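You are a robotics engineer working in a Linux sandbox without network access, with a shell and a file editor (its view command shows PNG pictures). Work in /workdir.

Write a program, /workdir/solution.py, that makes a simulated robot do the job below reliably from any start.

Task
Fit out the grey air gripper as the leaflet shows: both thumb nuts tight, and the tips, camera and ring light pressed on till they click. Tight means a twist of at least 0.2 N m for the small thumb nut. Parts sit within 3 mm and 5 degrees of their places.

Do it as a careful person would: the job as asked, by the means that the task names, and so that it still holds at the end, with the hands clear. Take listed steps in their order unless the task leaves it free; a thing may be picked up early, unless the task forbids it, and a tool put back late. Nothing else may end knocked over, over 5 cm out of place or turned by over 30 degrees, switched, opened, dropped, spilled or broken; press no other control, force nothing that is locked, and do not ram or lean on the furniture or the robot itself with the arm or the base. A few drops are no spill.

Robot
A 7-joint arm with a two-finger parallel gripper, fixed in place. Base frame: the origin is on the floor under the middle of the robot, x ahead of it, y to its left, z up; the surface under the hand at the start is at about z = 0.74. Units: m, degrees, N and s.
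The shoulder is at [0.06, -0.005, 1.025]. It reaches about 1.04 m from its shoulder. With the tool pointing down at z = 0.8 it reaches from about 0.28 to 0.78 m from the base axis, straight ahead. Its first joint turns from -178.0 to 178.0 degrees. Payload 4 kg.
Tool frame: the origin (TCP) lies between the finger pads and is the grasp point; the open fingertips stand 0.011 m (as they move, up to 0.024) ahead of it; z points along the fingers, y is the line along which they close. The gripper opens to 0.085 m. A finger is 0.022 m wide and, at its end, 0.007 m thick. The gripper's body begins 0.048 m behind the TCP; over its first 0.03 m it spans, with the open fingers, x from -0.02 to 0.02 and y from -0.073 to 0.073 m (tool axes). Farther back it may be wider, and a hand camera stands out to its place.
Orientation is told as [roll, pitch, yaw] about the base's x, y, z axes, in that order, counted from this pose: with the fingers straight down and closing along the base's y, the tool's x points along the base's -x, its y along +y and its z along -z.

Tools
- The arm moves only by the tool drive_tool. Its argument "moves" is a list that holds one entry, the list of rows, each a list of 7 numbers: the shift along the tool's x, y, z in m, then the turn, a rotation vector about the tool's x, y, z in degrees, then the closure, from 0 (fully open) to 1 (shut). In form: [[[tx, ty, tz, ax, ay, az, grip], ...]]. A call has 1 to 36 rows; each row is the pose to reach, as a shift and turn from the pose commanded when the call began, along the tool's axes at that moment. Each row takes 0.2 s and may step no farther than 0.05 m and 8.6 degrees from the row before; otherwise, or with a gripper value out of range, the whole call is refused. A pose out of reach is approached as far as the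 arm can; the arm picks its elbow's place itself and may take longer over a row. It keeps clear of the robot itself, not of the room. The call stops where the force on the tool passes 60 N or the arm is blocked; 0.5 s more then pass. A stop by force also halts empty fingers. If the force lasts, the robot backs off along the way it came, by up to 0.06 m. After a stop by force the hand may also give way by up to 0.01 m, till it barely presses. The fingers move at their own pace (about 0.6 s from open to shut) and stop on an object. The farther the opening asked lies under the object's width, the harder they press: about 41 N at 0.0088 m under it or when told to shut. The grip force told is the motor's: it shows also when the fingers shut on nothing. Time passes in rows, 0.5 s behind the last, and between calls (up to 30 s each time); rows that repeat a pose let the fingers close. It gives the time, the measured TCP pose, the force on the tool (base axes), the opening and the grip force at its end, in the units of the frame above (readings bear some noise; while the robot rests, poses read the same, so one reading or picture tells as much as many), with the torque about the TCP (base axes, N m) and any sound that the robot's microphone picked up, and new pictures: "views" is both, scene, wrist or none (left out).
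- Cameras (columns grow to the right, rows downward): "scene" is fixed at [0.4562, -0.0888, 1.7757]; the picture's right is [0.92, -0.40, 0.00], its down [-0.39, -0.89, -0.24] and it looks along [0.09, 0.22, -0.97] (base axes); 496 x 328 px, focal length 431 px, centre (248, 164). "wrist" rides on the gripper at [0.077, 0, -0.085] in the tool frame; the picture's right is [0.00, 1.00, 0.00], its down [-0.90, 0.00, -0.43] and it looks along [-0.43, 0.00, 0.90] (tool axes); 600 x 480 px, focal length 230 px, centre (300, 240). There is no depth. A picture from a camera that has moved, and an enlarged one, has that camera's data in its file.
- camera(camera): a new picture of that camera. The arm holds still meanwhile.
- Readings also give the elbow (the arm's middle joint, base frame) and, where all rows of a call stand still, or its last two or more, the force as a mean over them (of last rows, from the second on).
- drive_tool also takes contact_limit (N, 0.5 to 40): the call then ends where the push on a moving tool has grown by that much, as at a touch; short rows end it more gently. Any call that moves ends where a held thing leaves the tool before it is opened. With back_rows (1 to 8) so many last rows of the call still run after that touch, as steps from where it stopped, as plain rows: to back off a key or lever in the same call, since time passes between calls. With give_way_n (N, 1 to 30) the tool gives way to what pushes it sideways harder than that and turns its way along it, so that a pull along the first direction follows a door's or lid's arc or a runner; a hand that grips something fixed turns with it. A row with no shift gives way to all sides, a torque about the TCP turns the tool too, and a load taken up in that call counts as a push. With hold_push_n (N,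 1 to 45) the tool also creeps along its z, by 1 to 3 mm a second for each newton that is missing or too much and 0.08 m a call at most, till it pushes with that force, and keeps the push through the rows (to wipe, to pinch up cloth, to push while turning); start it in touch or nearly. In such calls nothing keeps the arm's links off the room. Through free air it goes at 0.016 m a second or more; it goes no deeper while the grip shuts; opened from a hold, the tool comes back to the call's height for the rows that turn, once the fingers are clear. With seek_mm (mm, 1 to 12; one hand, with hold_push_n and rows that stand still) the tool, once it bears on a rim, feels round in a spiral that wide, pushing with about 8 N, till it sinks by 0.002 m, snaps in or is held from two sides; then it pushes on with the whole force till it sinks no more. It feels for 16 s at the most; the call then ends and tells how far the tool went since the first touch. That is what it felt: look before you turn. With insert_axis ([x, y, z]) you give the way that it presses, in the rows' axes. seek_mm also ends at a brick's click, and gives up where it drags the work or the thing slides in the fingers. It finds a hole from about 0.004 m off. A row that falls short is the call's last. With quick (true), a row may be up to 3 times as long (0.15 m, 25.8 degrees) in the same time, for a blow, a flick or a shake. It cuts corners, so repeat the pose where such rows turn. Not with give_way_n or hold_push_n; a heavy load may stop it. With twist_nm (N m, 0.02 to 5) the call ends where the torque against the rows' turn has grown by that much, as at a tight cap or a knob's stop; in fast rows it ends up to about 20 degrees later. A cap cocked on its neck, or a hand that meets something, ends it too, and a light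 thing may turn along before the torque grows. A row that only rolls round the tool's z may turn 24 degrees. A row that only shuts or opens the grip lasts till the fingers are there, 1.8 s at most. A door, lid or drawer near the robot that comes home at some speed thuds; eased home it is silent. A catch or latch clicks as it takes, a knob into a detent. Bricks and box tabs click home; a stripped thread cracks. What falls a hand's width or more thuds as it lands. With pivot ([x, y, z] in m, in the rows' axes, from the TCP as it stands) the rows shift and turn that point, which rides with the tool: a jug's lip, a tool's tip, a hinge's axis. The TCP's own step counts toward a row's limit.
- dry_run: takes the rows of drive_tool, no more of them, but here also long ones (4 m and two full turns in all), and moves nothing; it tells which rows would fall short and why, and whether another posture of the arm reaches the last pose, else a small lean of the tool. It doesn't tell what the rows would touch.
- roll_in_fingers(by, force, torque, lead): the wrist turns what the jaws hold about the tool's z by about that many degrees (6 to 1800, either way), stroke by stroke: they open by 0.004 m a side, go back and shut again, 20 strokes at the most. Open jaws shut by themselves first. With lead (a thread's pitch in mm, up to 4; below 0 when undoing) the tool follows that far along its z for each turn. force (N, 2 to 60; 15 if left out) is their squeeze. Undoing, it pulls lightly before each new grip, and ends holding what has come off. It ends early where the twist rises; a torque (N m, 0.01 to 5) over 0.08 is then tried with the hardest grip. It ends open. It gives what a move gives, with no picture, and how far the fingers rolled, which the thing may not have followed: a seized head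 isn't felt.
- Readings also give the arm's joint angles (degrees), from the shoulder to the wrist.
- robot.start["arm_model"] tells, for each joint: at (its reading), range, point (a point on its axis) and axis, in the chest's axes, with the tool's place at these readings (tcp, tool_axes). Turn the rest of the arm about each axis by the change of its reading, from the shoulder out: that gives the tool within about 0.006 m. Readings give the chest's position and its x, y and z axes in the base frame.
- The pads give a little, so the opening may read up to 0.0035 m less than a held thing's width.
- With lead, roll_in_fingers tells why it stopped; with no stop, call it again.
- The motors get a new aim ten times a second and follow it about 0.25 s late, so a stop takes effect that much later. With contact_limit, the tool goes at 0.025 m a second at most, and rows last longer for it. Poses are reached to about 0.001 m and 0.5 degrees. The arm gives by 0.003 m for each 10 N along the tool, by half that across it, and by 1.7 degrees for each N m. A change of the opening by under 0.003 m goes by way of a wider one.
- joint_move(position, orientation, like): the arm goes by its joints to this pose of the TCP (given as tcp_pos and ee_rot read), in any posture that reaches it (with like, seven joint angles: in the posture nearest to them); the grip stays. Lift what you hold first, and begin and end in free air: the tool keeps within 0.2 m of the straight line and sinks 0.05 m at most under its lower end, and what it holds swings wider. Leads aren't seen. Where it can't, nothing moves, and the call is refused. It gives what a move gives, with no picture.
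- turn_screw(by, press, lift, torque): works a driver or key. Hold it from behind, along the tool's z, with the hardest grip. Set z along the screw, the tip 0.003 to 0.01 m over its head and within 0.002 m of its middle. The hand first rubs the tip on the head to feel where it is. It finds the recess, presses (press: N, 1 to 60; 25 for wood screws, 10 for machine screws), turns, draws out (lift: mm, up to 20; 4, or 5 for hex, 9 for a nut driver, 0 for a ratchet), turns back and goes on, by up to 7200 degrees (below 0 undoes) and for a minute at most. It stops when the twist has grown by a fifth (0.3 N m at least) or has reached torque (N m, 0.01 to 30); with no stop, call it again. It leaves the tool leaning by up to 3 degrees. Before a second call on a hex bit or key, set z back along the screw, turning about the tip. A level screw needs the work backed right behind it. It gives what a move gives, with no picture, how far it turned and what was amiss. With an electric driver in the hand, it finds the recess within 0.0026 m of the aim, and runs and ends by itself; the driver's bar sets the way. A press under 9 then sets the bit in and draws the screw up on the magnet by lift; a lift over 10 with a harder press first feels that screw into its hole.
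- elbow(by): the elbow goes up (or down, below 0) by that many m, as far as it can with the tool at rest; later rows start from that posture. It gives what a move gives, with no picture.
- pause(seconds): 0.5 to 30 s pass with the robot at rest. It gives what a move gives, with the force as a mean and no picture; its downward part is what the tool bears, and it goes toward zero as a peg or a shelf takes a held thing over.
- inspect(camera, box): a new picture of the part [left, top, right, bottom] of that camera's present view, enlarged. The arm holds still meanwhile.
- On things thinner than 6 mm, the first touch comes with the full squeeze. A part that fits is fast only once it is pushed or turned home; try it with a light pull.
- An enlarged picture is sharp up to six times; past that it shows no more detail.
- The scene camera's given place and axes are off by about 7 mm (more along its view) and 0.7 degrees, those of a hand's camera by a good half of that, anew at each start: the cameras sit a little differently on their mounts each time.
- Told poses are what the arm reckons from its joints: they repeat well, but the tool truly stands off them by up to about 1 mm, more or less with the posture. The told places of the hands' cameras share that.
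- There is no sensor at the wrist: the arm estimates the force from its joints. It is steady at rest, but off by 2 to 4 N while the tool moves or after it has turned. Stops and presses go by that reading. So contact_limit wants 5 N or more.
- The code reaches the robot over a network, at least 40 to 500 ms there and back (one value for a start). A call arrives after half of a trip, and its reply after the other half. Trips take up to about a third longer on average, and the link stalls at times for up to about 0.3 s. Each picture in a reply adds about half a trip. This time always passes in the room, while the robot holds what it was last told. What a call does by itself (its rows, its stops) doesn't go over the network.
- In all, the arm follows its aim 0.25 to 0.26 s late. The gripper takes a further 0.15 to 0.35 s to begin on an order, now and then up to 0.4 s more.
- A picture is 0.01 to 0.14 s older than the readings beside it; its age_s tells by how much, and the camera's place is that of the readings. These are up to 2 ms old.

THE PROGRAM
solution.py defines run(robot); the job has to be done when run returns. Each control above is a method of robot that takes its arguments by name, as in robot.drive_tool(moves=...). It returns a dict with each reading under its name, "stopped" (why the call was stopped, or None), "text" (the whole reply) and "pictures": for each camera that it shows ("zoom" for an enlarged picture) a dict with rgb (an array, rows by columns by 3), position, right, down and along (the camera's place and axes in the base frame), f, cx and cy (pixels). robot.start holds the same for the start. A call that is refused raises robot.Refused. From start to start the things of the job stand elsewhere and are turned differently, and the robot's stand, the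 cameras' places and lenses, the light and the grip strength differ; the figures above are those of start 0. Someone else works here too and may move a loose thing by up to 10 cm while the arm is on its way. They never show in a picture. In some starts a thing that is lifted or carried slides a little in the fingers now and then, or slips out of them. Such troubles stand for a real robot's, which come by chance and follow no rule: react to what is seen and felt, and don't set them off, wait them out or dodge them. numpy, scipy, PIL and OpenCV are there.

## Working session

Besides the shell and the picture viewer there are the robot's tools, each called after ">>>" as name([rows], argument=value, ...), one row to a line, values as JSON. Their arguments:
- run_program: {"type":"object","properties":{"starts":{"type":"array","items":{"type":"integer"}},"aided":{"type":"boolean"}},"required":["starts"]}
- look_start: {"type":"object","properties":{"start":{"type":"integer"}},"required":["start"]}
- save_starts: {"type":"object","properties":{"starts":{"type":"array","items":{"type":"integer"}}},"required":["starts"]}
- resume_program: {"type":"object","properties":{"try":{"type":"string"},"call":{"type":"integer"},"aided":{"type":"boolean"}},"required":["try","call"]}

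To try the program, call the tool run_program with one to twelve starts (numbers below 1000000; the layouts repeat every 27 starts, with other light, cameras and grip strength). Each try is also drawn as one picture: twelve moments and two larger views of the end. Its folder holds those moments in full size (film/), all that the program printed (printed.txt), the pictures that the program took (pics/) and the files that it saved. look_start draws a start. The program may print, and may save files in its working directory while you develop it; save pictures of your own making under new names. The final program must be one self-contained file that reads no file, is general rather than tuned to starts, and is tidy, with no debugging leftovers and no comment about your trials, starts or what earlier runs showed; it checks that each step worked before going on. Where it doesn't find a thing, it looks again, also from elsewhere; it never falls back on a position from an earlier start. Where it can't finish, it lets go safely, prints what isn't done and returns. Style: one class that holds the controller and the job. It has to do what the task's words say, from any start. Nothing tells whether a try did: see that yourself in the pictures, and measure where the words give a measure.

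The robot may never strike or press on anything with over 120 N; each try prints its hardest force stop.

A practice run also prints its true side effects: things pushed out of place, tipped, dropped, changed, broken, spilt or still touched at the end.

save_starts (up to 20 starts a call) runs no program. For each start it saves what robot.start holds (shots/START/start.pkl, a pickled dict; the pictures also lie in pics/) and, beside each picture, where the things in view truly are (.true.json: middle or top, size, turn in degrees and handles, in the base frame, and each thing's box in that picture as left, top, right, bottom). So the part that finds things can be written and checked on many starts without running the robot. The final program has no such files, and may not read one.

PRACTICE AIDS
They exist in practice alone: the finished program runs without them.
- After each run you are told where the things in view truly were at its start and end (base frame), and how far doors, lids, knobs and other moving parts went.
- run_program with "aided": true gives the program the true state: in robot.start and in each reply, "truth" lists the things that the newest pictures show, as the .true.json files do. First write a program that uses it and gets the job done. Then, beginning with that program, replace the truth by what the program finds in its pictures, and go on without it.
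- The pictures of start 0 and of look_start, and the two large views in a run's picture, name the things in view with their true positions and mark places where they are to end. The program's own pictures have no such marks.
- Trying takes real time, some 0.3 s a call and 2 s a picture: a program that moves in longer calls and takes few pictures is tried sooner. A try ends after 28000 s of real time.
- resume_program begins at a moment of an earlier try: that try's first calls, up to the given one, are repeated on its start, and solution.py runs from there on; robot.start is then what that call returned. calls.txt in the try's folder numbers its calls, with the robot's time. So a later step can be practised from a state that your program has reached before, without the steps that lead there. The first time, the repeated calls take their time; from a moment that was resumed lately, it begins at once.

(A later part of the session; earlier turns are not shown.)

>>> run_program(starts=[42,31,35,39,43,44], aided=true)

```text
start 42: the program ran to its end; ended at 1733 s after 900 calls; force stops 0; side effects: none; picture: runs/027_start42/film.png
truly, at the start (base frame, m): gripper finger middle [0.68, -0.231, 0.773], turned 111.0 degrees; gripper finger middle [0.42, -0.325, 0.773], turned 138.0 degrees; small thumb nut middle [0.736, 0.215, 0.747], turned -166.0 degrees; rubber tip middle [0.446, 0.035, 0.753], turned -129.0 degrees; small thumb nut middle [0.505, -0.058, 0.747], turned 125.0 degrees; rubber tip middle [0.717, -0.157, 0.753], turned 146.0 degrees; small camera middle [0.779, 0.137, 0.767], turned -154.0 degrees; ring light middle [0.515, -0.24, 0.746], turned -8.0 degrees
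truly, at the end (base frame, m): gripper finger middle [0.6, -0.148, 0.868], turned -90.0 degrees; gripper finger middle [0.6, -0.052, 0.868], turned 90.0 degrees; small thumb nut middle [0.6, -0.166, 0.85], turned 173.0 degrees; rubber tip middle [0.6, -0.078, 0.903], turned -130.0 degrees; small thumb nut middle [0.6, -0.034, 0.85], turned 62.0 degrees; rubber tip middle [0.6, -0.122, 0.903], turned 96.0 degrees; small camera middle [0.538, -0.1, 0.823], turned 180.0 degrees; ring light middle [0.523, -0.243, 0.746], turned -12.0 degrees; leaflet middle [0.907, -0.17, 0.873], turned -84.0 degrees
Setback: TEST DROP finger @28
Setback: TEST DROP finger @103
Setback: TEST DROP thumb nut @173
Setback: TEST DROP thumb nut @253
Setback: TEST DROP rubber tip @311
Setback: TEST DROP rubber tip @349
Setback: TEST DROP camera @428
Setback: the camera could not be pinned down @473
Setback: the camera could not be pinned down @518
Setback: the camera could not be pinned down @563
Setback: the camera could not be pinned down @608
Setback: the camera could not be pinned down @653
Setback: the camera could not be pinned down @698
Setback: the camera could not be pinned down @743
Setback: the camera could not be pinned down @788
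Setback: the camera could not be pinned down @833
Setback: TEST DROP ring light @898
564, in work
    self.back_off()
    ~~~~~~~~~~~~~^^
  File "solution.py", line 1556, in back_off
    self.drive(climb(self.aim, TABLE + 250, 12))
    ~~~~~~~~~~^^^^^^^^^^^^^^^^^^^^^^^^^^^^^^^^^^
  File "solution.py", line 1016, in drive
    self.read(self.robot.drive_tool(moves=[moves], **options))
              ~~~~~~~~~~~~~~~~~~~~~^^^^^^^^^^^^^^^^^^^^^^^^^^
  File "solution.py", line 1604, in f
    if len(_LOG) > MAX_CALLS or _time.process_time() > 900: raise Exception('dev limit')
                                                            ^^^^^^^^^^^^^^^^^^^^^^^^^^^^
Exception: dev limit

start 31: the program ran to its end; ended at 1681 s after 900 calls; force stops 0; side effects: none; picture: runs/027_start31/film.png
truly, at the start (base frame, m): gripper finger middle [0.53, 0.374, 0.773], turned 120.0 degrees; gripper finger middle [0.501, 0.148, 0.773], turned 161.0 degrees; small thumb nut middle [0.704, 0.195, 0.747], turned -110.0 degrees; rubber tip middle [0.747, 0.415, 0.753], turned 81.0 degrees; small thumb nut middle [0.597, -0.199, 0.747], turned 10.0 degrees; rubber tip middle [0.443, 0.066, 0.753], turned 53.0 degrees; small camera middle [0.527, 0.039, 0.767], turned -155.0 degrees; ring light middle [0.67, 0.027, 0.746], turned 122.0 degrees
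truly, at the end (base frame, m): gripper finger middle [0.6, 0.148, 0.868], turned 91.0 degrees; gripper finger middle [0.6, 0.052, 0.868], turned -90.0 degrees; small thumb nut middle [0.6, 0.166, 0.85], turned 91.0 degrees; rubber tip middle [0.6, 0.122, 0.903], turned 84.0 degrees; small thumb nut middle [0.6, 0.034, 0.85], turned 72.0 degrees; rubber tip middle [0.392, 0.232, 0.747], turned 33.0 degrees; small camera middle [0.527, 0.039, 0.767], turned -155.0 degrees; ring light middle [0.671, 0.023, 0.746], turned 119.0 degrees
Setback: TEST DROP finger @28
Setback: the finger left the fingers @62
Setback: the finger left the fingers @77
Setback: TEST DROP finger @115
Setback: TEST DROP thumb nut @184
Setback: the thumb nut left the fingers @196
Setback: TEST DROP thumb nut @284
Setback: the thumb nut left the fingers @304
Setback: the thumb nut left the fingers @319
Setback: TEST DROP rubber tip @434
Setback: the fingers missed the rubber tip @474
Setback: no good hold on the rubber tip was found @582
Setback: the rubber tip left the fingers @595
Setback: no good hold on the rubber tip was found @702
Setback: no good hold on the rubber tip was found @807
w(down[-2::-1] + [T])
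    ~~~~~~~~~~~^^^^^^^^^^^^^^^^^^^^
  File "solution.py", line 1032, in follow
    if self.drive(path + path[-1:], **options):
       ~~~~~~~~~~^^^^^^^^^^^^^^^^^^^^^^^^^^^^^
  File "solution.py", line 1016, in drive
    self.read(self.robot.drive_tool(moves=[moves], **options))
              ~~~~~~~~~~~~~~~~~~~~~^^^^^^^^^^^^^^^^^^^^^^^^^^
  File "solution.py", line 1604, in f
    if len(_LOG) > MAX_CALLS or _time.process_time() > 900: raise Exception('dev limit')
                                                            ^^^^^^^^^^^^^^^^^^^^^^^^^^^^
Exception: dev limit

start 35: the program ran to its end; ended at 1214 s after 498 calls; force stops 0; side effects: none; picture: runs/027_start35/film.png
truly, at the start (base frame, m): gripper finger middle [0.535, 0.184, 0.773], turned -44.0 degrees; gripper finger middle [0.765, 0.216, 0.773], turned -54.0 degrees; small thumb nut middle [0.663, 0.107, 0.747], turned 56.0 degrees; rubber tip middle [0.458, 0.28, 0.753], turned 42.0 degrees; small thumb nut middle [0.639, 0.273, 0.747], turned -155.0 degrees; rubber tip middle [0.667, -0.006, 0.753], turned 81.0 degrees; small camera middle [0.543, 0.293, 0.767], turned 172.0 degrees; ring light middle [0.567, 0.101, 0.746], turned -134.0 degrees
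truly, at the end (base frame, m): gripper finger middle [0.7, 0.248, 0.868], turned 91.0 degrees; gripper finger middle [0.7, 0.152, 0.868], turned -90.0 degrees; small thumb nut middle [0.7, 0.134, 0.85], turned 52.0 degrees; rubber tip middle [0.7, 0.222, 0.903], turned 13.0 degrees; small thumb nut middle [0.7, 0.266, 0.85], turned 163.0 degrees; rubber tip middle [0.7, 0.178, 0.903], turned -26.0 degrees; small camera middle [0.638, 0.2, 0.823], turned 0.0 degrees; ring light middle [0.638, 0.2, 0.842], turned -133.0 degrees; leaflet middle [0.98, 0.06, 0.873], turned -102.0 degrees
Setback: TEST DROP finger @48
Setback: TEST DROP finger @120
Setback: TEST DROP thumb nut @155
Setback: TEST DROP thumb nut @214
Setback: TEST DROP rubber tip @271
Setback: TEST DROP rubber tip @342
Setback: TEST DROP camera @412
Setback: TEST DROP ring light @468
The air gripper is fitted out.

start 39: the program ran to its end; ended at 1210 s after 580 calls; force stops 0; side effects: none; picture: runs/027_start39/film.png
truly, at the start (base frame, m): gripper finger middle [0.506, 0.064, 0.773], turned 77.0 degrees; gripper finger middle [0.671, -0.272, 0.773], turned -51.0 degrees; small thumb nut middle [0.64, 0.115, 0.747], turned 160.0 degrees; rubber tip middle [0.551, 0.142, 0.753], turned 66.0 degrees; small thumb nut middle [0.745, 0.073, 0.747], turned -47.0 degrees; rubber tip middle [0.742, -0.307, 0.753], turned -69.0 degrees; small camera middle [0.51, 0.246, 0.767], turned 23.0 degrees; ring light middle [0.656, -0.157, 0.746], turned -154.0 degrees
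truly, at the end (base frame, m): gripper finger middle [0.7, 0.048, 0.868], turned 90.0 degrees; gripper finger middle [0.7, -0.048, 0.868], turned -90.0 degrees; small thumb nut middle [0.7, -0.066, 0.85], turned 116.0 degrees; rubber tip middle [0.7, 0.022, 0.903], turned -48.0 degrees; small thumb nut middle [0.7, 0.066, 0.85], turned -132.0 degrees; rubber tip middle [0.7, -0.022, 0.903], turned -9.0 degrees; small camera middle [0.545, 0.195, 0.754], turned -174.0 degrees; ring light middle [0.656, -0.157, 0.746], turned -154.0 degrees
Setback: TEST DROP finger @28
Setback: TEST DROP finger @80
Setback: TEST DROP thumb nut @165
Setback: TEST DROP thumb nut @255
Setback: the thumb nut left the fingers @291
Setback: TEST DROP rubber tip @385
Setback: TEST DROP rubber tip @423
Setback: TEST DROP camera @480
Setback: the arm fell short of a pose @488
Setback: the arm fell short of a pose @493
Setback: the arm fell short of a pose @498
Setback: the arm fell short of a pose @503
Setback: the arm fell short of a pose @508
Setback: the arm fell short of a pose @513
Setback: the arm fell short of a pose @518
Setback: the arm fell short of a pose @523
Setback: the arm fell short of a pose @531
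Setback: the arm fell short of a pose @535
Setback: the arm fell short of a pose @543
Setback: the arm fell short of a pose @548
Setback: the arm fell short of a pose @553
Setback: the arm fell short of a pose @569
Setback: the arm fell short of a pose @573
Setback: the arm fell short of a pose @577
Not done: camera, ring light

start 43: the program ran to its end; ended at 1358 s after 615 calls; force stops 0; side effects: none; picture: runs/027_start43/film.png
truly, at the start (base frame, m): gripper finger middle [0.498, 0.071, 0.773], turned 99.0 degrees; gripper finger middle [0.708, -0.006, 0.773], turned -67.0 degrees; small thumb nut middle [0.615, 0.398, 0.747], turned -136.0 degrees; rubber tip middle [0.648, 0.236, 0.753], turned -5.0 degrees; small thumb nut middle [0.588, -0.194, 0.747], turned -47.0 degrees; rubber tip middle [0.579, -0.074, 0.753], turned -140.0 degrees; small camera middle [0.631, 0.295, 0.767], turned -114.0 degrees; ring light middle [0.411, -0.111, 0.746], turned -178.0 degrees
truly, at the end (base frame, m): gripper finger middle [0.65, 0.148, 0.868], turned 90.0 degrees; gripper finger middle [0.65, 0.052, 0.868], turned -90.0 degrees; small thumb nut middle [0.65, 0.166, 0.85], turned 124.0 degrees; rubber tip middle [0.65, 0.122, 0.903], turned 24.0 degrees; small thumb nut middle [0.65, 0.034, 0.85], turned -64.0 degrees; rubber tip middle [0.651, 0.078, 0.903], turned -141.0 degrees; small camera middle [0.588, 0.1, 0.823], turned 90.0 degrees; ring light middle [0.588, 0.1, 0.842], turned 95.0 degrees; leaflet middle [0.925, 0.105, 0.873], turned -95.0 degrees
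Setback: TEST DROP finger @28
Setback: TEST DROP finger @83
Setback: TEST DROP thumb nut @136
Setback: TEST DROP thumb nut @225
Setback: TEST DROP rubber tip @335
Setback: TEST DROP rubber tip @412
Setback: TEST DROP camera @484
Setback: the camera could not be pinned down @516
Setback: TEST DROP ring light @568
The air gripper is fitted out.

start 44: the program ran to its end; ended at 1469 s after 752 calls; force stops 0; side effects: none; picture: runs/027_start44/film.png
truly, at the start (base frame, m): gripper finger middle [0.437, -0.294, 0.773], turned -167.0 degrees; gripper finger middle [0.284, -0.797, 0.773], turned -123.0 degrees; small thumb nut middle [0.482, -0.351, 0.747], turned -132.0 degrees; rubber tip middle [0.582, -0.383, 0.753], turned 161.0 degrees; small thumb nut middle [0.421, -0.555, 0.747], turned 31.0 degrees; rubber tip middle [0.2, -0.612, 0.753], turned 37.0 degrees; small camera middle [0.693, -0.355, 0.767], turned -135.0 degrees; ring light middle [0.342, -0.408, 0.746], turned -23.0 degrees
truly, at the end (base frame, m): gripper finger middle [0.426, -0.494, 0.868], turned -135.0 degrees; gripper finger middle [0.383, -0.45, 0.749], turned 38.0 degrees; small thumb nut middle [0.482, -0.351, 0.747], turned -132.0 degrees; rubber tip middle [0.582, -0.383, 0.753], turned 161.0 degrees; small thumb nut middle [0.421, -0.555, 0.747], turned 31.0 degrees; rubber tip middle [0.2, -0.612, 0.753], turned 37.0 degrees; small camera middle [0.693, -0.355, 0.767], turned -135.0 degrees; ring light middle [0.342, -0.408, 0.746], turned -23.0 degrees; leaflet middle [0.586, -0.764, 0.873], turned -128.0 degrees
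Setback: TEST DROP finger @28
Setback: the finger left the fingers @41
Setback: the finger could not be pinned down @65
Setback: the finger could not be pinned down @91
Setback: the finger could not be pinned down @121
Setback: the finger could not be pinned down @186
Setback: the finger could not be pinned down @218
Setback: the finger could not be pinned down @251
Setback: the finger could not be pinned down @287
Setback: the finger could not be pinned down @322
Setback: the finger could not be pinned down @352
Setback: the finger could not be pinned down @377
Setback: the finger could not be pinned down @397
Setback: the finger could not be pinned down @423
Setback: the finger could not be pinned down @459
Setback: the finger could not be pinned down @493
Setback: the finger could not be pinned down @522
Setback: the finger could not be pinned down @550
Setback: the finger could not be pinned down @584
Setback: the finger could not be pinned down @622
Setback: the finger could not be pinned down @654
Setback: the finger could not be pinned down @677
Setback: the finger could not be pinned down @722
Setback: the finger could not be pinned down @749
Not done: finger, thumb nut, thumb nut, rubber tip, rubber tip, camera, ring light
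```

```bash
cd /workdir && ls && wc -l src/*.py && cat build.py && cat dev/show.py && cat dev/x_drop.py && ls runs | tail -20
```

```text
allpics.py
build.py
dev
lg.py
m.png
m2.png
mont.py
pics
runs
shots
solution.py
src
start0
  147 src/a_geom.py
  134 src/b_models.py
   88 src/c_fit.py
  261 src/d_see.py
  330 src/e_plan.py
  618 src/f_job.py
 1578 total
import sys,glob,re
mode=sys.argv[1] if len(sys.argv)>1 else 'final'
s=''.join(open(f).read() for f in sorted(glob.glob('/workdir/src/[a-z]_*.py')))
if mode=='final': s=''.join(l for l in s.splitlines(True) if '#DEV' not in l)
else: s+=open('/workdir/dev/devtail.py').read()+f'STOP_AFTER={mode!r}\nQUIET={"q" in sys.argv[2:]}\n'
open('/workdir/solution.py','w').write(s); compile(s,'s','exec'); print(len(s.splitlines()),'lines')
import sys,pickle,glob,re
run,start,a,b=sys.argv[1:5]; a,b=int(a),int(b); word=sys.argv[5] if len(sys.argv)>5 else None
d=f'/workdir/runs/{int(run):03d}_start{start}'
L=pickle.load(open(d+'/log.pkl','rb'))
lines={}
for l in open(d+'/out.txt').read().splitlines():
    m=re.match(r'\[(\d+) ',l) or re.search(r'@(\d+)$',l)
    if m: lines.setdefault(int(m.group(1)),[]).append(l)
last=None
for i in range(a,min(b+1,len(L))):
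    n,k,r=L[i]
    if word and isinstance(r,dict):
        t=[(t['centre'],t['yaw'],t['tilt']) for t in r.get('truth',[]) if word in t['name']]
        new=[x for x in t if last is None or x not in last]; last=t
        if 'tcp_pos' in r: print(f' #{i} t{r["time"]:.0f} rows {len(k["moves"][0]) if "moves" in k else n}',r['tcp_pos'],[round(x) for x in r['ee_rot']],round(r['grip_width']*1000,1),r['force'],*new)
    for l in lines.get(i,[]): print(re.sub(r' +',' ',l)[:170])

# ---- dev: drops on purpose
MAX_CALLS = 900
SETBACKS_ALLOWED = 24
_pick = Fitter.pick
_count = {}
def _dropping_pick(self, kind):
    places = _pick(self, kind)
    rng = np.random.default_rng(int(self.reply['time'] * 1000))
    key = (kind.name, sum(seat.fast for seat in self.seats))
    if key not in _count and places[0].seat:
        _count[key] = 1
        T = raised(self.aim, rng.uniform(10, 140))
        self.follow(climb(self.aim, T[2, 3], 20))
        if T[2, 3] > TABLE + 170 and rng.random() < OVER_BODY:
            goal = plan_placing(kind, self.held.width, inverse(self.held.pose), places, self.obstacles(), self.tool).hover
            f = rng.uniform(0.6, 1)
            self.travel(pose((1 - f) * (self.aim - goal)[:3, 3] * (1, 1, 0) + 15 * UP) @ goal)
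        self.held = None
        w = self.width
        self.drive([self.aim @ pose((3 * k, 0, 0), (0, 3 * k, 0)) for k in range(1, 6)], [w + 3] * 5)
        raise RuntimeError('TEST DROP ' + kind.name)
    return places
Fitter.pick = _dropping_pick
OVER_BODY = 0
025_start7
025_start8
026_start27
026_start28
026_start29
026_start30
026_start33
026_start34
026_start36
026_start38
026_start40
026_start42
026_start45
026_start46
027_start31
027_start35
027_start39
027_start42
027_start43
027_start44
```

```bash
cd /workdir && cat src/f_job.py
```

```text
# ---------------------------------------------------------------------------- the job

SURVEY_HEIGHT = TABLE + 330
STROKE = 112.0
TIGHT, NUT_TORQUE = 0.2, 0.35
NUT_RADIUS = 12.8
TIME_ALLOWED = 2400.0
SETBACKS_ALLOWED = 16
NUDGES = [(0, 0), (0, 0), (1.3, 0), (-1.3, 0), (0, 1.2), (0, -1.2), (2.6, 0), (-2.6, 0)]


def viewpoint(spot, height, roll):
    """A pose of the tool at that height from which its camera sees the spot, clear of the fingers."""
    T = with_roll(level(*spot[:2], height) @ POINTING_DOWN, roll)
    return within_reach(T @ pose((0.2 * (height - HAND_EYE[2] - spot[2]) - HAND_EYE[0], 0, 0)))


class Fitter:
    """Controls the arm and fits out the gripper. A step that fails raises RuntimeError and is tried anew."""

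    def __init__(self, robot):
        self.robot = robot
        self.catches = 0
        self.read(robot.start)
        self.aim, self.opening = self.tool, FULL_OPENING
        self.mount = inverse(self.tool) @ told_camera(robot.start["pictures"]["wrist"])
        self.first_view = self.wrist_view(robot.start["pictures"]["wrist"])
        self.table = table_colour(self.first_view)
        self.body = self.leaflet = self.held = None
        self.loose, self.seats = [], leaflet_seats()
        self.surveyed = self.finished = False
        self.free_force = self.force

    # ------------------------------------------------------------------ moving

    def read(self, reply):
        """Notes the readings, and counts the catches that hold: each snaps as it takes and pops as it lets go."""
        self.reply = reply
        turn = Rotation.from_euler("xyz", reply["ee_rot"], degrees=True).as_rotvec(degrees=True)
        self.tool = pose(1000 * np.array(reply["tcp_pos"]), turn) @ POINTING_DOWN
        self.width, self.force = 1000 * reply["grip_width"], np.array(reply["force"])
        heard = str(reply.get("heard"))
        self.catches += heard.count("snap") + heard.count("click") - heard.count("pop")

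    def drive(self, path, openings=None, touching=False, **options):
        """Runs the poses as rows and tells whether they were cut short.

        Rows count from the commanded pose. In free air that is where the tool is; in touch it has to be reckoned.
        """
        rows = list(zip(path, openings or itertools.repeat(self.opening)))
        while rows:
            batch = list(itertools.takewhile(lambda row: turn_between(self.aim, row[0]) < 165, rows[:36]))
            rows, back = rows[len(batch):], inverse(self.aim)
            moves = [np.r_[(back @ T)[:3, 3] / 1000, turn_of(back @ T), 1 - opening / FULL_OPENING].tolist()
                     for T, opening in batch]
            self.read(self.robot.drive_tool(moves=[moves], **options))
            self.aim, self.opening = batch[-1]
            stopped = self.reply["stopped"]
            if not touching or "now the measured one" in str(stopped):
                self.aim = self.tool
            elif stopped:
                self.aim = raised(self.aim, self.tool[2, 3] - self.aim[2, 3])
            if self.held and not self.grips(self.held.width):
                kind, self.held = self.held.kind, None
                raise RuntimeError(f"the {kind.name} left the fingers")
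            if stopped:
                return True
        return False

    def follow(self, path, **options):
        """Runs a path through free air to its end."""
        if self.drive(path + path[-1:], **options):
            raise RuntimeError(f"the arm was stopped: {self.reply['stopped']}")
        if apart(self.tool, path[-1]) > 4 or turn_between(self.tool, path[-1]) > 3:
            raise RuntimeError("the arm fell short of a pose")

    def move(self, T, step=10.0, **options):
        self.follow(line(self.aim, T, step), **options)

    def set_fingers(self, opening):
        self.drive([self.aim], [opening], touching=True)

    def grips(self, width):
        return -4 < self.width - width < 2

    def riders(self):
        """What moves with the tool, as (shape, pose in the tool's frame)."""
        return hand(self.width) + ([(self.held.kind.bulk, self.held.pose)] if self.held else [])

    def travel(self, T):
        """Goes up, across and down to T, the slower the less room there is."""
        riders, obstacles = self.riders(), self.obstacles()
        height = crossing(self.aim, T, riders, obstacles)
        if height is None:
            raise RuntimeError("there is no free way")

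        def leg(end):
            room = path_clearance(riders, climb(end, height, 15), obstacles, 12)
            return climb(end, height, np.clip(3 * room, 10, 35)) if height > end[2, 3] + 1 else [end]

        up, down = leg(self.aim), leg(T)
        self.follow(up + up[-1:] * (len(up) > 1) + swing(up[-1], down[-1], 35 if self.held else 45))
        if apart(down[-1], T) > 1:
            self.follow(down[-2::-1] + [T])

    def unwind(self, T):
        """Goes to T by the joints, into the plain posture with the elbow up."""
        like = [bearing(arm_at(T)[1] - SHOULDER), 45, 0, 70, 0, 65, roll_of(T)]
        angles = Rotation.from_matrix((T @ POINTING_DOWN)[:3, :3]).as_euler("xyz", degrees=True)
        self.read(self.robot.joint_move(position=(T[:3, 3] / 1000).tolist(), orientation=angles.tolist(),
                                        like=np.array(like).tolist()))
        self.aim = self.tool

    # ------------------------------------------------------------------ looking

    def wrist_view(self, picture):
        return make_view(picture, self.tool @ self.mount, [(hand_shape(round(self.width), False), inverse(self.mount))])

    def look(self):
        return self.wrist_view(self.robot.camera(camera="wrist")["pictures"]["wrist"])

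    def look_closely(self, things, margin=8.0):
        """An enlarged picture of these (shape, pose)."""
        points = apply(inverse(self.tool @ self.mount), np.vstack([apply(T, thing.corners) for thing, T in things]))
        pixels, whole = project(self.first_view, points), np.array(self.first_view.rgb.shape[1::-1])
        needed = np.ptp(pixels, axis=0) + 2 * margin * self.first_view.f / points[:, 2].mean()
        size = np.round(whole * np.clip(np.ceil(120 * (needed / whole).max()), 20, 120) / 120)
        corner = np.round(np.clip((pixels.min(0) + pixels.max(0) - size) / 2, 0, whole - size))
        reply = self.robot.inspect(camera="wrist", box=np.r_[corner, corner + size].astype(int).tolist())
        return self.wrist_view(reply["pictures"]["zoom"])

    def fixed_things(self, but=None):
        things = [(BODY_BULK, self.body), (LEAFLET_BULK, self.leaflet)]
        things += [(seat.kind.bulk, seat.pose) for seat in self.seats if seat is not but]
        return [(thing, T) for thing, T in things if T is not None]

    def obstacles(self, but=None):
        return self.fixed_things(but) + [(part.kind.bulk, part.pose) for part in self.loose if part is not but]

    def find_body(self):
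        """Finds the gripper's body and the leaflet roughly, from high up; gives the wide pictures."""
        picture = self.robot.start["pictures"]["scene"]
        camera = told_camera(picture)
        views = [make_view(picture, camera, [(hand_shape(round(self.width)), inverse(camera) @ self.tool)]), self.first_view]
        look_for = functools.partial(find_large_thing, colour=is_grey, thing=BODY_BULK, surround=BODY_SURROUND, heights=(0, 52, 80), widest=170)
        spots = [look_for(views, around=(400, 0), radius=950, yaws=range(0, 360, 10))[:3, 3]]
        spots += [apply(level(*SHOULDER[:2], TABLE, yaw), (560, 0, 0)) for yaw in (0, 25, 50, 75, -25, -50, -75)]
        roll = 125 * np.sign(self.reply["joint angles"][-1] or 1)
        for spot in spots:
            self.unwind(viewpoint(spot, SURVEY_HEIGHT, roll))
            views.append(self.look())
            guess = look_for(views[-1:], around=spot, radius=330, yaws=range(0, 360, 6))
            guesses = [guess @ level(0, y, 0, yaw) for yaw in (0, 180) for y in (-20, -7, 7)]
            self.body, share = settle([self.look_closely([(BODY_BULK, guess)], 30)], BODY, guesses,
                                      (10, 10, 0, 0, 0, 5), (16, 12, 8, 5, 3, 3))
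            log("body", self.body[:2, 3], bearing(self.body[:, 0]), share)  #DEV
            if share > 0.4:
                self.leaflet, share = find_leaflet(views, self.body)
                log("leaflet", self.leaflet[:2, 3], bearing(self.leaflet[:, 0]), share)  #DEV
                return views[-1]
        raise RuntimeError("the gripper's body was not found")

    def survey(self):
        """Goes round the body to measure it and the camera's mount, and to find the parts."""
        wide, close = [self.first_view, self.find_body()], []
        side = np.sign(roll_of(self.tool))
        for roll, height in ((125, 210), (45, 300), (-45, 210), (-125, 300)):
            T = viewpoint(self.body[:3, 3], TABLE + height, side * roll)
            self.travel(within_reach(T @ pose((20, -50 * np.sign(side * roll), 0))))
            wide.append(self.look())
            close.append(self.look_closely([(BODY_BULK, self.body)], 15))
        mount, self.body, shares = calibrate(close, self.mount, self.body)
        log("calib", self.body[:2, 3], bearing(self.body[:, 0]), mount[:3, 3] - HAND_EYE, turn_of(inverse(NOMINAL_MOUNT) @ mount), shares)  #DEV
        if shares.min() < 0.5:
            raise RuntimeError("the gripper's body could not be measured")
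        for view in wide:
            view.camera = view.camera @ inverse(self.mount) @ mount
            view.screens = [(screen, inverse(mount)) for screen, _ in view.screens]
        self.mount, self.table = mount, np.median([table_colour(view) for view in wide], axis=0)
        self.leaflet, share = find_leaflet(wide, self.body)
        log("leaflet", self.leaflet[:2, 3], bearing(self.leaflet[:, 0]), share)  #DEV
        for view in wide:
            self.note_parts(view)
        self.surveyed = True
        for part in self.loose: log(" ", part.kind.name, part.pose[:3, 3], turn_of(part.pose), part.dev)  #DEV

    def note_parts(self, view):
        """Brings the list of loose parts up to date from a wide picture."""
        def gone(part):
            score, in_sight, _ = likeness(view, self.table, part.kind, part.pose, self.obstacles(part))
            return in_sight > 0.6 and score < 0.3 and apart(view.camera, part.pose) < 500

        def middle(part):
            return apply(part.pose, part.kind.bulk.middle)

        sightings = [(part.score, part) for part in self.loose if not gone(part)]
        for part in spot_parts(view, self.table, self.body, self.fixed_things()):
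            part.score -= 0.0005 * apart(view.camera, part.pose)
            sightings.append((part.score + 0.1, part))
        self.loose = []
        for _, part in sorted(sightings, key=lambda sighting: -sighting[0]):
            kind = part.kind
            alike = [other for other in self.loose if other.kind is kind]
            is_twin = any(length(middle(other) - middle(part)) < 0.5 * kind.bulk.radius + 5 for other in alike)
            is_spare = len(alike) >= sum(seat.kind is kind and seat.pose is None for seat in self.seats)
            overlaps = clearance([(kind.bulk, np.eye(4))], part.pose, self.obstacles()) < -3
            if not is_twin and (part.score > 0.55 or not (is_spare or overlaps)):
                self.loose.append(part)

    def search(self, kind):
        """The loose parts of this kind; looks for them from more and more places if none is known."""
        near = np.r_[self.tool[:2, 3], TABLE]
        spots = [(0, -100, 120), (0, 60, 40), (0, 60, -40), (0, -100, -120), (-280, 0, -90), (-250, -250, -60),
                 (0, -300, 0), (250, -250, 60), (280, 0, 90)]
        for spot, roll in [(near, np.clip(roll_of(self.tool), -120, 120))] + [(apply(self.body, (x, y, 0)), roll) for x, y, roll in spots]:
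            if not any(part.kind is kind for part in self.loose):
                self.travel(viewpoint(spot, TABLE + 280, roll))
                if self.opening < FULL_OPENING:
                    self.set_fingers(FULL_OPENING)
                self.note_parts(self.look())
        parts = [part for part in self.loose if part.kind is kind]
        if not parts:
            raise RuntimeError(f"no {kind.name} was found")
        return sorted(parts, key=lambda part: (part.score < 0.3, apart(part.pose, self.body)))

    def measure_part(self, old):
        """Looks closely at a loose part from where the hand is; gives it anew, or None if it isn't there."""
        self.loose = [part for part in self.loose if part is not old]
        self.note_parts(self.look())
        part = min((part for part in self.loose if part.kind is old.kind and apart(part.pose, old.pose) < 25),
                   key=lambda part: apart(part.pose, old.pose), default=None)
        if part:
            view = self.look_closely([(part.kind.bulk, part.pose)])
            fit = functools.partial(settle, [view], part.kind.shape, others=self.obstacles(part))
            part.pose, share = fit([part.pose], (2, 2, 0, 0, 0, 4), (2.5, 1.5, 1, 0.7))
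            log("  part", part.pose[:3, 3], turn_of(part.pose), share, part.dev)  #DEV
            if share < 0.93:
                rival, rival_share = fit([old.pose] + part.rivals, (3, 3, 0, 0, 0, 10), (4, 3, 2, 1.5, 1, 0.7))
                log("  rival", rival[:3, 3], turn_of(rival), rival_share)  #DEV
                if rival_share > share + 0.02:
                    part.pose = rival
        return part

    def measure_held(self, view):
        """Finds how the part sits in the fingers, whose pads let it slide and swivel but keep it square."""
        kind, expected = self.held.kind, self.tool @ self.held.pose
        pads = self.tool @ pose((0, 0, tip_ahead(self.width) - 6))
        fit = functools.partial(settle, [view], kind.shape, frame=pads)
        T, share = fit([expected], (1, 1, 0.4, 0, 2, 0), (2.5, 1.5, 1, 0.7, 0.5))
        log("  held", (inverse(self.tool) @ T)[:3, 3] - self.held.pose[:3, 3], turn_of(inverse(self.tool) @ T @ inverse(self.held.pose)), share)  #DEV
        if share < 0.6:
            guesses = [raised(pads @ pose((x, 0, 0), (0, tilt, 0)) @ inverse(pads) @ expected, z)
                       for x in (-4, 0, 4) for z in (3, -2, -7) for tilt in (-15, 0, 15)]
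            T, share = fit(guesses + [expected], (2, 1, 2, 0.5, 8, 0), (4, 3, 2, 1, 0.7, 0.5))
            log("  held again", (inverse(self.tool) @ T)[:3, 3] - self.held.pose[:3, 3], turn_of(inverse(self.tool) @ T @ inverse(self.held.pose)), share)  #DEV
        if share < 0.45:
            raise RuntimeError(f"the {kind.name} can't be made out in the fingers")
        self.held.pose = inverse(self.tool) @ T

    def measure_seat(self, view, seat):
        """Where the seat is as seen from here, by the edges of what it is on."""
        held = [(self.held.kind.bulk, self.tool @ self.held.pose)] if self.held else []
        if seat.host:
            thing, T, others = seat.host.kind.shape, seat.host.pose, self.obstacles(seat.host)
< truncated lines 265-337 >
...range(6):
            planned, plan = self.choose(kind)
            log("pick", planned.kind.name, planned.pose[:3, 3], "cost", plan.cost, "w", plan.hold.width, "lean", angle_between(plan.tool[:3, 2], -UP), "roll", roll_of(plan.tool), "room", plan.room, plan.way_in, plan.way_out, "direct" if plan.places[0].seat else "REGRASP")  #DEV
            if self.opening > plan.opening:
                self.set_fingers(plan.opening)
            self.travel(plan.hover)
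            part = self.measure_part(planned)
            if not part:
                continue
            change = pose_change(part.kind, planned.pose, part.pose)
            T = change @ plan.tool
            if (apart(T, plan.tool) < min(plan.room, 3) and turn_between(T, plan.tool) < 4
                    and clearance(hand(plan.opening), T, self.obstacles(part)) > 0.6 * plan.room):
                break
        else:
            raise RuntimeError(f"the {kind.name} could not be pinned down")
        if self.opening != plan.opening:
            self.set_fingers(plan.opening)
        corner = pose(plan.way_in) @ T
        down = climb(corner, self.aim[2, 3], 8)[::-1]
        self.follow(line(self.aim, down[0], 8) + down[1:] + [corner], contact_limit=10)
        self.move(T, 3, contact_limit=10)
        miss = inverse(self.tool) @ T
        in_hand = pose(miss[:3, 3] * (1, 0, 1), turn_of(miss) * (0, 1, 0)) @ inverse(plan.hold.pose)
        self.set_fingers(0)
        log("  grip", self.width, (self.tool - T)[:3, 3], self.reply["force"])  #DEV
        self.loose = [other for other in self.loose if other is not part]
        if not self.grips(plan.hold.width):
            self.set_fingers(plan.opening)
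            self.move(corner, 5)
            raise RuntimeError(f"the fingers missed the {part.kind.name}")
        self.held = Record(kind=part.kind, width=plan.hold.width, pose=in_hand)
        corner = pose(plan.way_out) @ T
        self.follow(line(self.aim, raised(T, 2), 4) + line(raised(T, 2), corner, 5) + [corner]
                    + climb(corner, corner[2, 3] + 30, 10))
        return plan.places

    def hover_over(self, places):
        """Carries the held part over the best of the places and measures its hold; gives the plan and the picture."""
        kind = self.held.kind
        for _ in range(3):
            placing = plan_placing(kind, self.held.width, inverse(self.held.pose), places, self.obstacles(), self.tool)
            if not placing:
                break
            self.travel(placing.hover)
            view = self.look_closely([(kind.bulk, self.tool @ self.held.pose), (kind.bulk, raised(placing.place.pose, -8))], 14)
            self.measure_held(view)
            T = placing.place.pose @ inverse(self.held.pose)
            if apart(T, placing.tool) < 2.5 and turn_between(T, placing.tool) < 3:
                return placing, view
        raise RuntimeError(f"the {kind.name} sits badly in the fingers")

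    def lower(self, T, entry):
        """Lowers the tool toward T till it, or what it holds, bears; gives how far it stays over T."""
        self.move(raised(T, entry + 3), 8, contact_limit=8)
        self.free_force = self.force
        self.drive(line(self.aim, raised(T, entry + 2), 2) + line(raised(T, entry + 2), raised(T, -7), 2),
                   touching=True, contact_limit=6)
        log("  lower", (self.tool - T)[:3, 3], self.reply["force"], bool(self.reply["stopped"]), self.catches)  #DEV
        return self.tool[2, 3] - T[2, 3]

    def bear(self, way, force, give, catches=np.inf):
        """Bears ever harder in a direction till it feels that force, has gone as far as give or so many catches hold.

        Gives the greatest force that it felt.
        """
        start, felt = self.tool, 0.0
        for _ in range(10):
            if felt > force or (self.tool - start)[:3, 3] @ way > give or self.catches >= catches:
                break
            step = np.clip((force - felt) / 2.2, 1.5, 4.5)
            self.drive(line(self.aim, pose(way * step) @ self.aim, 1.6), touching=True)
            felt = max(felt, (self.free_force - self.force) @ way)
            log("  bear", (self.tool - start)[:3, 3], self.force - self.free_force, self.width, self.catches)  #DEV
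        return felt

    def let_go(self, rise):
        """Eases the load on the held part, opens the fingers and lifts them clear."""
        held, self.held = self.held, None
        self.drive(line(self.aim, raised(self.tool, -1.5 * held.kind.snaps), 4), touching=True)
        self.set_fingers(held.width + FINGER_ROOM - 2)
        self.follow(climb(self.aim, self.aim[2, 3] + rise, 10))

    def put_down(self, places):
        """Stands the held part on the table."""
        kind = self.held.kind
        placing, _ = self.hover_over(places)
        self.lower(placing.place.pose @ inverse(self.held.pose), 3)
        self.loose.append(Record(kind=kind, pose=placing.place.pose, score=1.0))
        self.let_go(OVER_PARTS - lowest(hand(self.width), self.tool))

    def put_on(self, places):
        """Brings the held part home on one of the seats, and checks that it is there."""
        kind, catches = self.held.kind, self.catches + 1
        for nudge in NUDGES:
            placing, view = self.hover_over(places)
            seat = placing.place.seat
            home = self.measure_seat(view, seat) @ placing.place.spin
            T = home @ inverse(self.held.pose)
            T = pose(nudge[0] * np.cross(UP, T[:3, 1]) + nudge[1] * T[:3, 1]) @ T
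            gap = self.lower(T, kind.entry)
            if gap < -4:
                raise RuntimeError(f"the {kind.name} does not bear on its seat")
            if gap < (3 if kind is FINGER else kind.entry - 3):
                break
            self.move(placing.hover, 6)
            if abs(gap - kind.entry) < 8:
                self.held.pose = inverse(self.tool) @ raised(self.tool @ self.held.pose, kind.entry - 0.5 - gap)
        else:
            raise RuntimeError(f"the {kind.name} does not go onto its seat")
        if kind.snaps:
            self.bear(-UP, 25, gap + 1, catches)
        seat.pose = home
        self.let_go(kind.entry + HOVER + 12)
        self.check_seated(seat, home)
        seat.fast = kind is FINGER or (kind.snaps and self.catches >= catches)

    def press_home(self, seat):
        """Presses with the fingertips on a part that is on its seat but may not be home."""
        kind, home = seat.kind, self.seat_pose(seat)
        opening = 26 * (kind is RING)
        top = kind.bulk.corners[kind.bulk.corners[:, 2] == kind.bulk.high[2]].mean(0)
        hold = raised(pose(top), tip_ahead(opening)) @ POINTING_DOWN
        places = [Record(pose=home @ pose(top, (0, 0, yaw)) @ pose(-top)) for yaw in range(0, 360, 30)]
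        placing = plan_placing(kind, opening, hold, places, self.obstacles(seat), self.tool)
        if not placing:
            raise RuntimeError(f"the hand can't get at the {kind.name}")
        self.travel(placing.hover)
        self.check_seated(seat, seat.pose)
        self.set_fingers(opening)
        gap = self.lower(placing.tool, kind.entry)
        felt = self.bear(-UP, 19, gap + 3)
        gap, catches = self.tool[2, 3] - placing.tool[2, 3], self.catches
        log("  pressed", felt, gap, catches)  #DEV
        self.drive(line(self.aim, raised(self.tool, 3), 5))
        self.move(placing.hover)
        self.check_seated(seat, seat.pose)
        if felt < 15 or gap > 1.8 or self.catches < catches:
            raise RuntimeError(f"the {kind.name} does not click")
        seat.fast = True

    def fit(self, kind):
        """Fits one more part of this kind, by way of a free spot on the table where it lies awkwardly."""
        for _ in range(6):
            places = self.pick(kind)
            if places[0].seat:
                return self.put_on(places)
            self.put_down(places)
        raise RuntimeError(f"no good hold on the {kind.name} was found")

    # ------------------------------------------------------------------ tightening nuts

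    def spin_down(self, grip, depth):
        """Runs a nut that far down its stud with light strokes about this tool pose; they slip once it is home."""
        width, lead = NUT.grips[0].width, THREAD_PITCH * STROKE / 360
        sweep = np.linspace(STROKE / 2, -STROKE / 2, 6)
        for strokes in np.arange(3 * np.ceil(depth / lead / 3)).reshape(-1, 3):
            path = []
            for stroke in strokes:
                path += [grip @ level(0, 0, min(stroke * lead, depth), angle) for angle in sweep]
                path += [grip @ level(0, 0, min((stroke + k / 5) * lead, depth), -angle) for k, angle in enumerate(sweep)]
            if self.drive(path, ([width + 7] * 6 + [width - 4.7] * 6) * 3, touching=True):
                raise RuntimeError(f"the arm was stopped: {self.reply['stopped']}")
            log("  strokes", self.tool[:3, 3], self.reply["force"], self.width, self.reply["gripper_force"])  #DEV
        self.drive([self.aim @ level(0, 0, 0, angle - STROKE / 2) for angle in sweep], [width + 7] * 6)

    def twist(self):
        """Twists the nut between the fingers with the hardest grip; tells whether the full torque was felt."""
        self.set_fingers(0)
        strong = self.reply["gripper_force"] > 30
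        self.read(self.robot.roll_in_fingers(by=50, lead=THREAD_PITCH, force=40, torque=NUT_TORQUE))
        self.aim, self.opening = self.tool, self.width
        log("  roll", strong, [l for l in self.reply["text"].splitlines() if l.startswith(("stop", "fing", "heard"))])  #DEV
        return strong and "rose to the torque" in self.reply["text"]

    def thumb(self, grip):
        """Thumbs a nut on with the back of the shut fingers, for when the pads slip; tells whether it stood the twist.

        It is done twice, half a facet apart, so that the push on the rim once adds to the twist. The push goes
        about straight out from the shoulder, so that two joints of the wrist share the load.
        """
        self.set_fingers(0)
        outward = np.clip(wrap(bearing(grip[:3, 3] - SHOULDER) + 5 - bearing(self.body[:, 1])), -18, 18)
        twists = []
        for yaw in (outward - 7.5, outward + 7.5):
            T = grip @ level(0, 0, -4, -yaw)
            inward = T[:3, 1] * np.sign(T[:3, 1] @ self.body[:3, 1])
            onward = np.cross(UP, inward)
            beside = pose(-(NUT_RADIUS + 11) * inward - 3 * onward) @ T
            self.follow(line(self.aim, raised(beside, self.aim[2, 3] - beside[2, 3]), 10))
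            self.move(beside, 8, contact_limit=10)
            self.free_force = self.force
            self.bear(inward, 25.5, 11)
            twists.append(self.bear(onward, 21, 6) * NUT_RADIUS / 1000)
            touch = self.tool
            self.follow(line(self.aim, touch, 6) + line(touch, pose(-7 * inward) @ touch, 4))
        log("  thumb", twists)  #DEV
        return np.mean(twists) > TIGHT

    def tighten(self, seat):
        """Screws a nut that is on its stud down and tightens it."""
        width, home = NUT.grips[0].width, TABLE + NUT_SEAT
        hold = min((level(0, 0, 5.5 + tip_ahead(width), yaw) @ POINTING_DOWN for yaw in (0, 180)),
                   key=lambda hold: abs(roll_of(self.seat_pose(seat) @ hold)))
        wound = level(0, 0, 0, STROKE / 2)
        tight = False
        for _ in range(4):
            self.travel(raised(self.seat_pose(seat) @ hold @ wound, 24))
            self.set_fingers(width + 7)
            stud = self.measure_seat(self.look_closely([(NUT.bulk, seat.pose)], 30), seat)
            self.check_seated(seat, raised(stud, seat.pose[2, 3] - stud[2, 3]))
            left = np.clip(seat.pose[2, 3] - home, 0, THREAD_LENGTH)
            log("  nut left", seat.pose[2, 3] - home, tight)  #DEV
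            if tight and left < 2.2:
                seat.fast = True
                return
            depth = THREAD_LENGTH if left > 4 else left + 0.3
            grip = raised(stud, home - stud[2, 3]) @ hold
            self.move(raised(grip @ wound, depth + 3), 8, contact_limit=10)
            self.spin_down(raised(grip, depth), depth)
            seat.pose = raised(seat.pose, home + 1 - seat.pose[2, 3])
            tight = self.twist()
            self.move(raised(self.aim, 16))
            tight = tight or self.thumb(grip)
        raise RuntimeError("a thumb nut does not come tight")

    # ------------------------------------------------------------------ the whole job

    def advance(self):
        """Does the next step of the leaflet."""
        due = [seat for seat in self.seats if not seat.fast]
        begun = [seat for seat in due if seat.kind is due[0].kind and seat.pose is not None]
        if not self.surveyed:
            self.survey()
        elif not due:
            self.check_all()
        elif not begun:
            self.fit(due[0].kind)
        elif begun[0].kind is NUT:
            self.tighten(begun[0])
        else:
            self.press_home(begun[0])

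    def back_off(self):
        """After a setback: lays down what the fingers still hold, upright if it can, and lifts the hand clear."""
        self.drive(line(self.aim, self.tool, 5))
        if self.held:
            kind, T, obstacles = self.held.kind, self.tool @ self.held.pose, self.obstacles()
            as_it_is = pose((*-T[:2, 3], TABLE - lowest(self.riders(), self.tool))) @ T
            for rests in (kind.rests[:1], [as_it_is]):
                places = table_places(kind, roomy_spot(T[:3, 3], obstacles), rests)
                if placing := plan_placing(kind, self.held.width, inverse(self.held.pose), places, obstacles, self.tool):
                    self.travel(placing.hover)
                    break
            low = raised(self.aim, TABLE - 10 - lowest(self.riders(), self.tool))
            self.drive(line(self.aim, low, 3), touching=True, contact_limit=6)
            self.let_go(30)
        else:
            self.set_fingers(min(self.width + 6, FULL_OPENING))
        self.drive(climb(self.aim, TABLE + 250, 12))

    def work(self):
        """Goes on till the job is done, or till time or patience runs out."""
        setbacks, troubled = 0, False
        while not self.finished and setbacks <= SETBACKS_ALLOWED:
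            try:
                if troubled:
                    self.back_off()
                    troubled = False
                if setbacks == SETBACKS_ALLOWED or self.reply["time"] > TIME_ALLOWED:
                    break
                if STOP_AFTER == "survey" and self.surveyed: return  #DEV
                self.advance()
            except (RuntimeError, self.robot.Refused) as setback:
                setbacks, troubled = setbacks + 1, True
                print(f"Setback: {setback}")
        undone = [seat.kind.name for seat in self.seats if not seat.fast]
        print("The air gripper is fitted out." if self.finished else "Not done: " + ", ".join(undone or ["last check"]))


def run(robot):
    Fitter(robot).work()
```

```bash
cd /workdir && sed -n 258,342p src/f_job.py
```

```text
        self.held.pose = inverse(self.tool) @ T

    def measure_seat(self, view, seat):
        """Where the seat is as seen from here, by the edges of what it is on."""
        held = [(self.held.kind.bulk, self.tool @ self.held.pose)] if self.held else []
        if seat.host:
            thing, T, others = seat.host.kind.shape, seat.host.pose, self.obstacles(seat.host)
        else:
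            thing, T, others = BODY, self.body, self.obstacles()[1:]
        seen, share = refine([view], thing, T, (0.7, 0.7, 0.2, 0, 0, 0.5), (2, 1.2, 0.8, 0.6), others + held,
                             pose((T @ seat.local)[:3, 3]))
        log("  seat", (seen @ seat.local - T @ seat.local)[:3, 3], turn_of(seen @ inverse(T))[2], share)  #DEV
        return (seen if share > 0.5 else T) @ seat.local

    def check_seated(self, seat, expected):
        """Looks for a part on its seat, and notes its pose there."""
        view = self.look_closely([(seat.kind.bulk, expected)])
        if seat.kind is NUT:
            guesses, play = [raised(expected, by) for by in (0, 2.5, -2.5)], (0.3, 0.3, 3, 0, 0, 0)
        else:
            guesses, play = [expected], (0.6, 0.6, 0, 0, 0, 1.5 * (seat.kind.spin != ANY_SPIN))
        T, share = settle([view], seat.kind.shape, guesses, play, (2, 1.2, 0.8, 0.6), self.obstacles(seat))
        log("  seated", (T - expected)[:3, 3], turn_of(T @ inverse(expected))[2], share)  #DEV
        seat.pose = T if share > 0.5 else None
        if seat.pose is None:
            raise RuntimeError(f"the {seat.kind.name} is not on its seat")

    def check_all(self):
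        """Measures every fitted part from two sides. What is off its place, or may have popped, is due again."""
        views = []
        for x in (-110, 110):
            self.travel(viewpoint(apply(self.body, (x, -80, 0)), TABLE + 250, 0))
            view = self.look_closely([(seat.kind.bulk, seat.pose) for seat in self.seats])
            seen, share = refine([view], BODY, self.body, (1, 1, 1, 0, 0, 0.5), (2, 1.5, 1), self.obstacles()[1:])
            log("final body", (seen - self.body)[:3, 3], share)  #DEV
            view.camera = self.body @ inverse(seen) @ view.camera
            views.append(view)
        pressed = [seat for seat in self.seats if seat.kind.snaps]
        doubtful = pressed * (self.catches < len(pressed))
        for seat in self.seats:
            home = self.body @ (seat.host.local if seat.host else np.eye(4)) @ seat.local
            home = raised(home, -THREAD_LENGTH * (seat.kind is NUT))
            play = (1.5, 1.5, 3, 0, 0, 0) if seat.kind.spin == ANY_SPIN else (1.5, 1.5, 0, 0, 0, 3)
            T, share = refine(views, seat.kind.shape, home, play, (3, 2, 1.5, 1), self.obstacles(seat))
            log("final", seat.kind.name, (T - home)[:3, 3], turn_between(T, home), share)  #DEV
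            if share < 0.35 or apart(T, home) > 3 or turn_between(T, home) > 5:
                doubtful.append(seat)
        for seat in doubtful:
            next((guest for guest in self.seats if guest.host is seat), seat).fast = False
        self.catches, self.finished = len(pressed), not doubtful
        if doubtful:
            raise RuntimeError(f"the {doubtful[0].kind.name} may not be home")

    # ------------------------------------------------------------------ handling parts

    def seat_pose(self, seat):
        return (seat.host.pose if seat.host else self.body) @ seat.local

    def free_places(self, kind):
        return [Record(seat=seat, spin=spin, pose=self.seat_pose(seat) @ spin)
                for seat in self.seats if seat.kind is kind and seat.pose is None for spin in kind.spins]

    def choose(self, kind):
        """A part to take next and the plan for it: one of this kind, or else a neighbour that is in its way."""
        parts = self.search(kind)
        for part in parts:
            plan = plan_transfer(part, self.free_places(kind), self.obstacles(part), self.tool)
            if plan:
                return part, plan
        for part in self.loose:
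            if part.kind is not kind and apart(part.pose, parts[0].pose) < 90:
                plan = plan_transfer(part, [], self.obstacles(part), self.tool)
                if plan:
                    return part, plan
        self.loose = [part for part in self.loose if part.kind is not kind]
        raise RuntimeError(f"the hand can't get at the {kind.name}")

    def pick(self, kind):
        """Takes a part from the table; gives the places that its hold was chosen for."""
        for _ in range(6):
            planned, plan = self.choose(kind)
            log("pick", planned.kind.name, planned.pose[:3, 3], "cost", plan.cost, "w", plan.hold.width, "lean", angle_between(plan.tool[:3, 2], -UP), "roll", roll_of(plan.tool), "room", plan.room, plan.way_in, plan.way_out, "direct" if plan.places[0].seat else "REGRASP")  #DEV
            if self.opening > plan.opening:
                self.set_fingers(plan.opening)
            self.travel(plan.hover)
```

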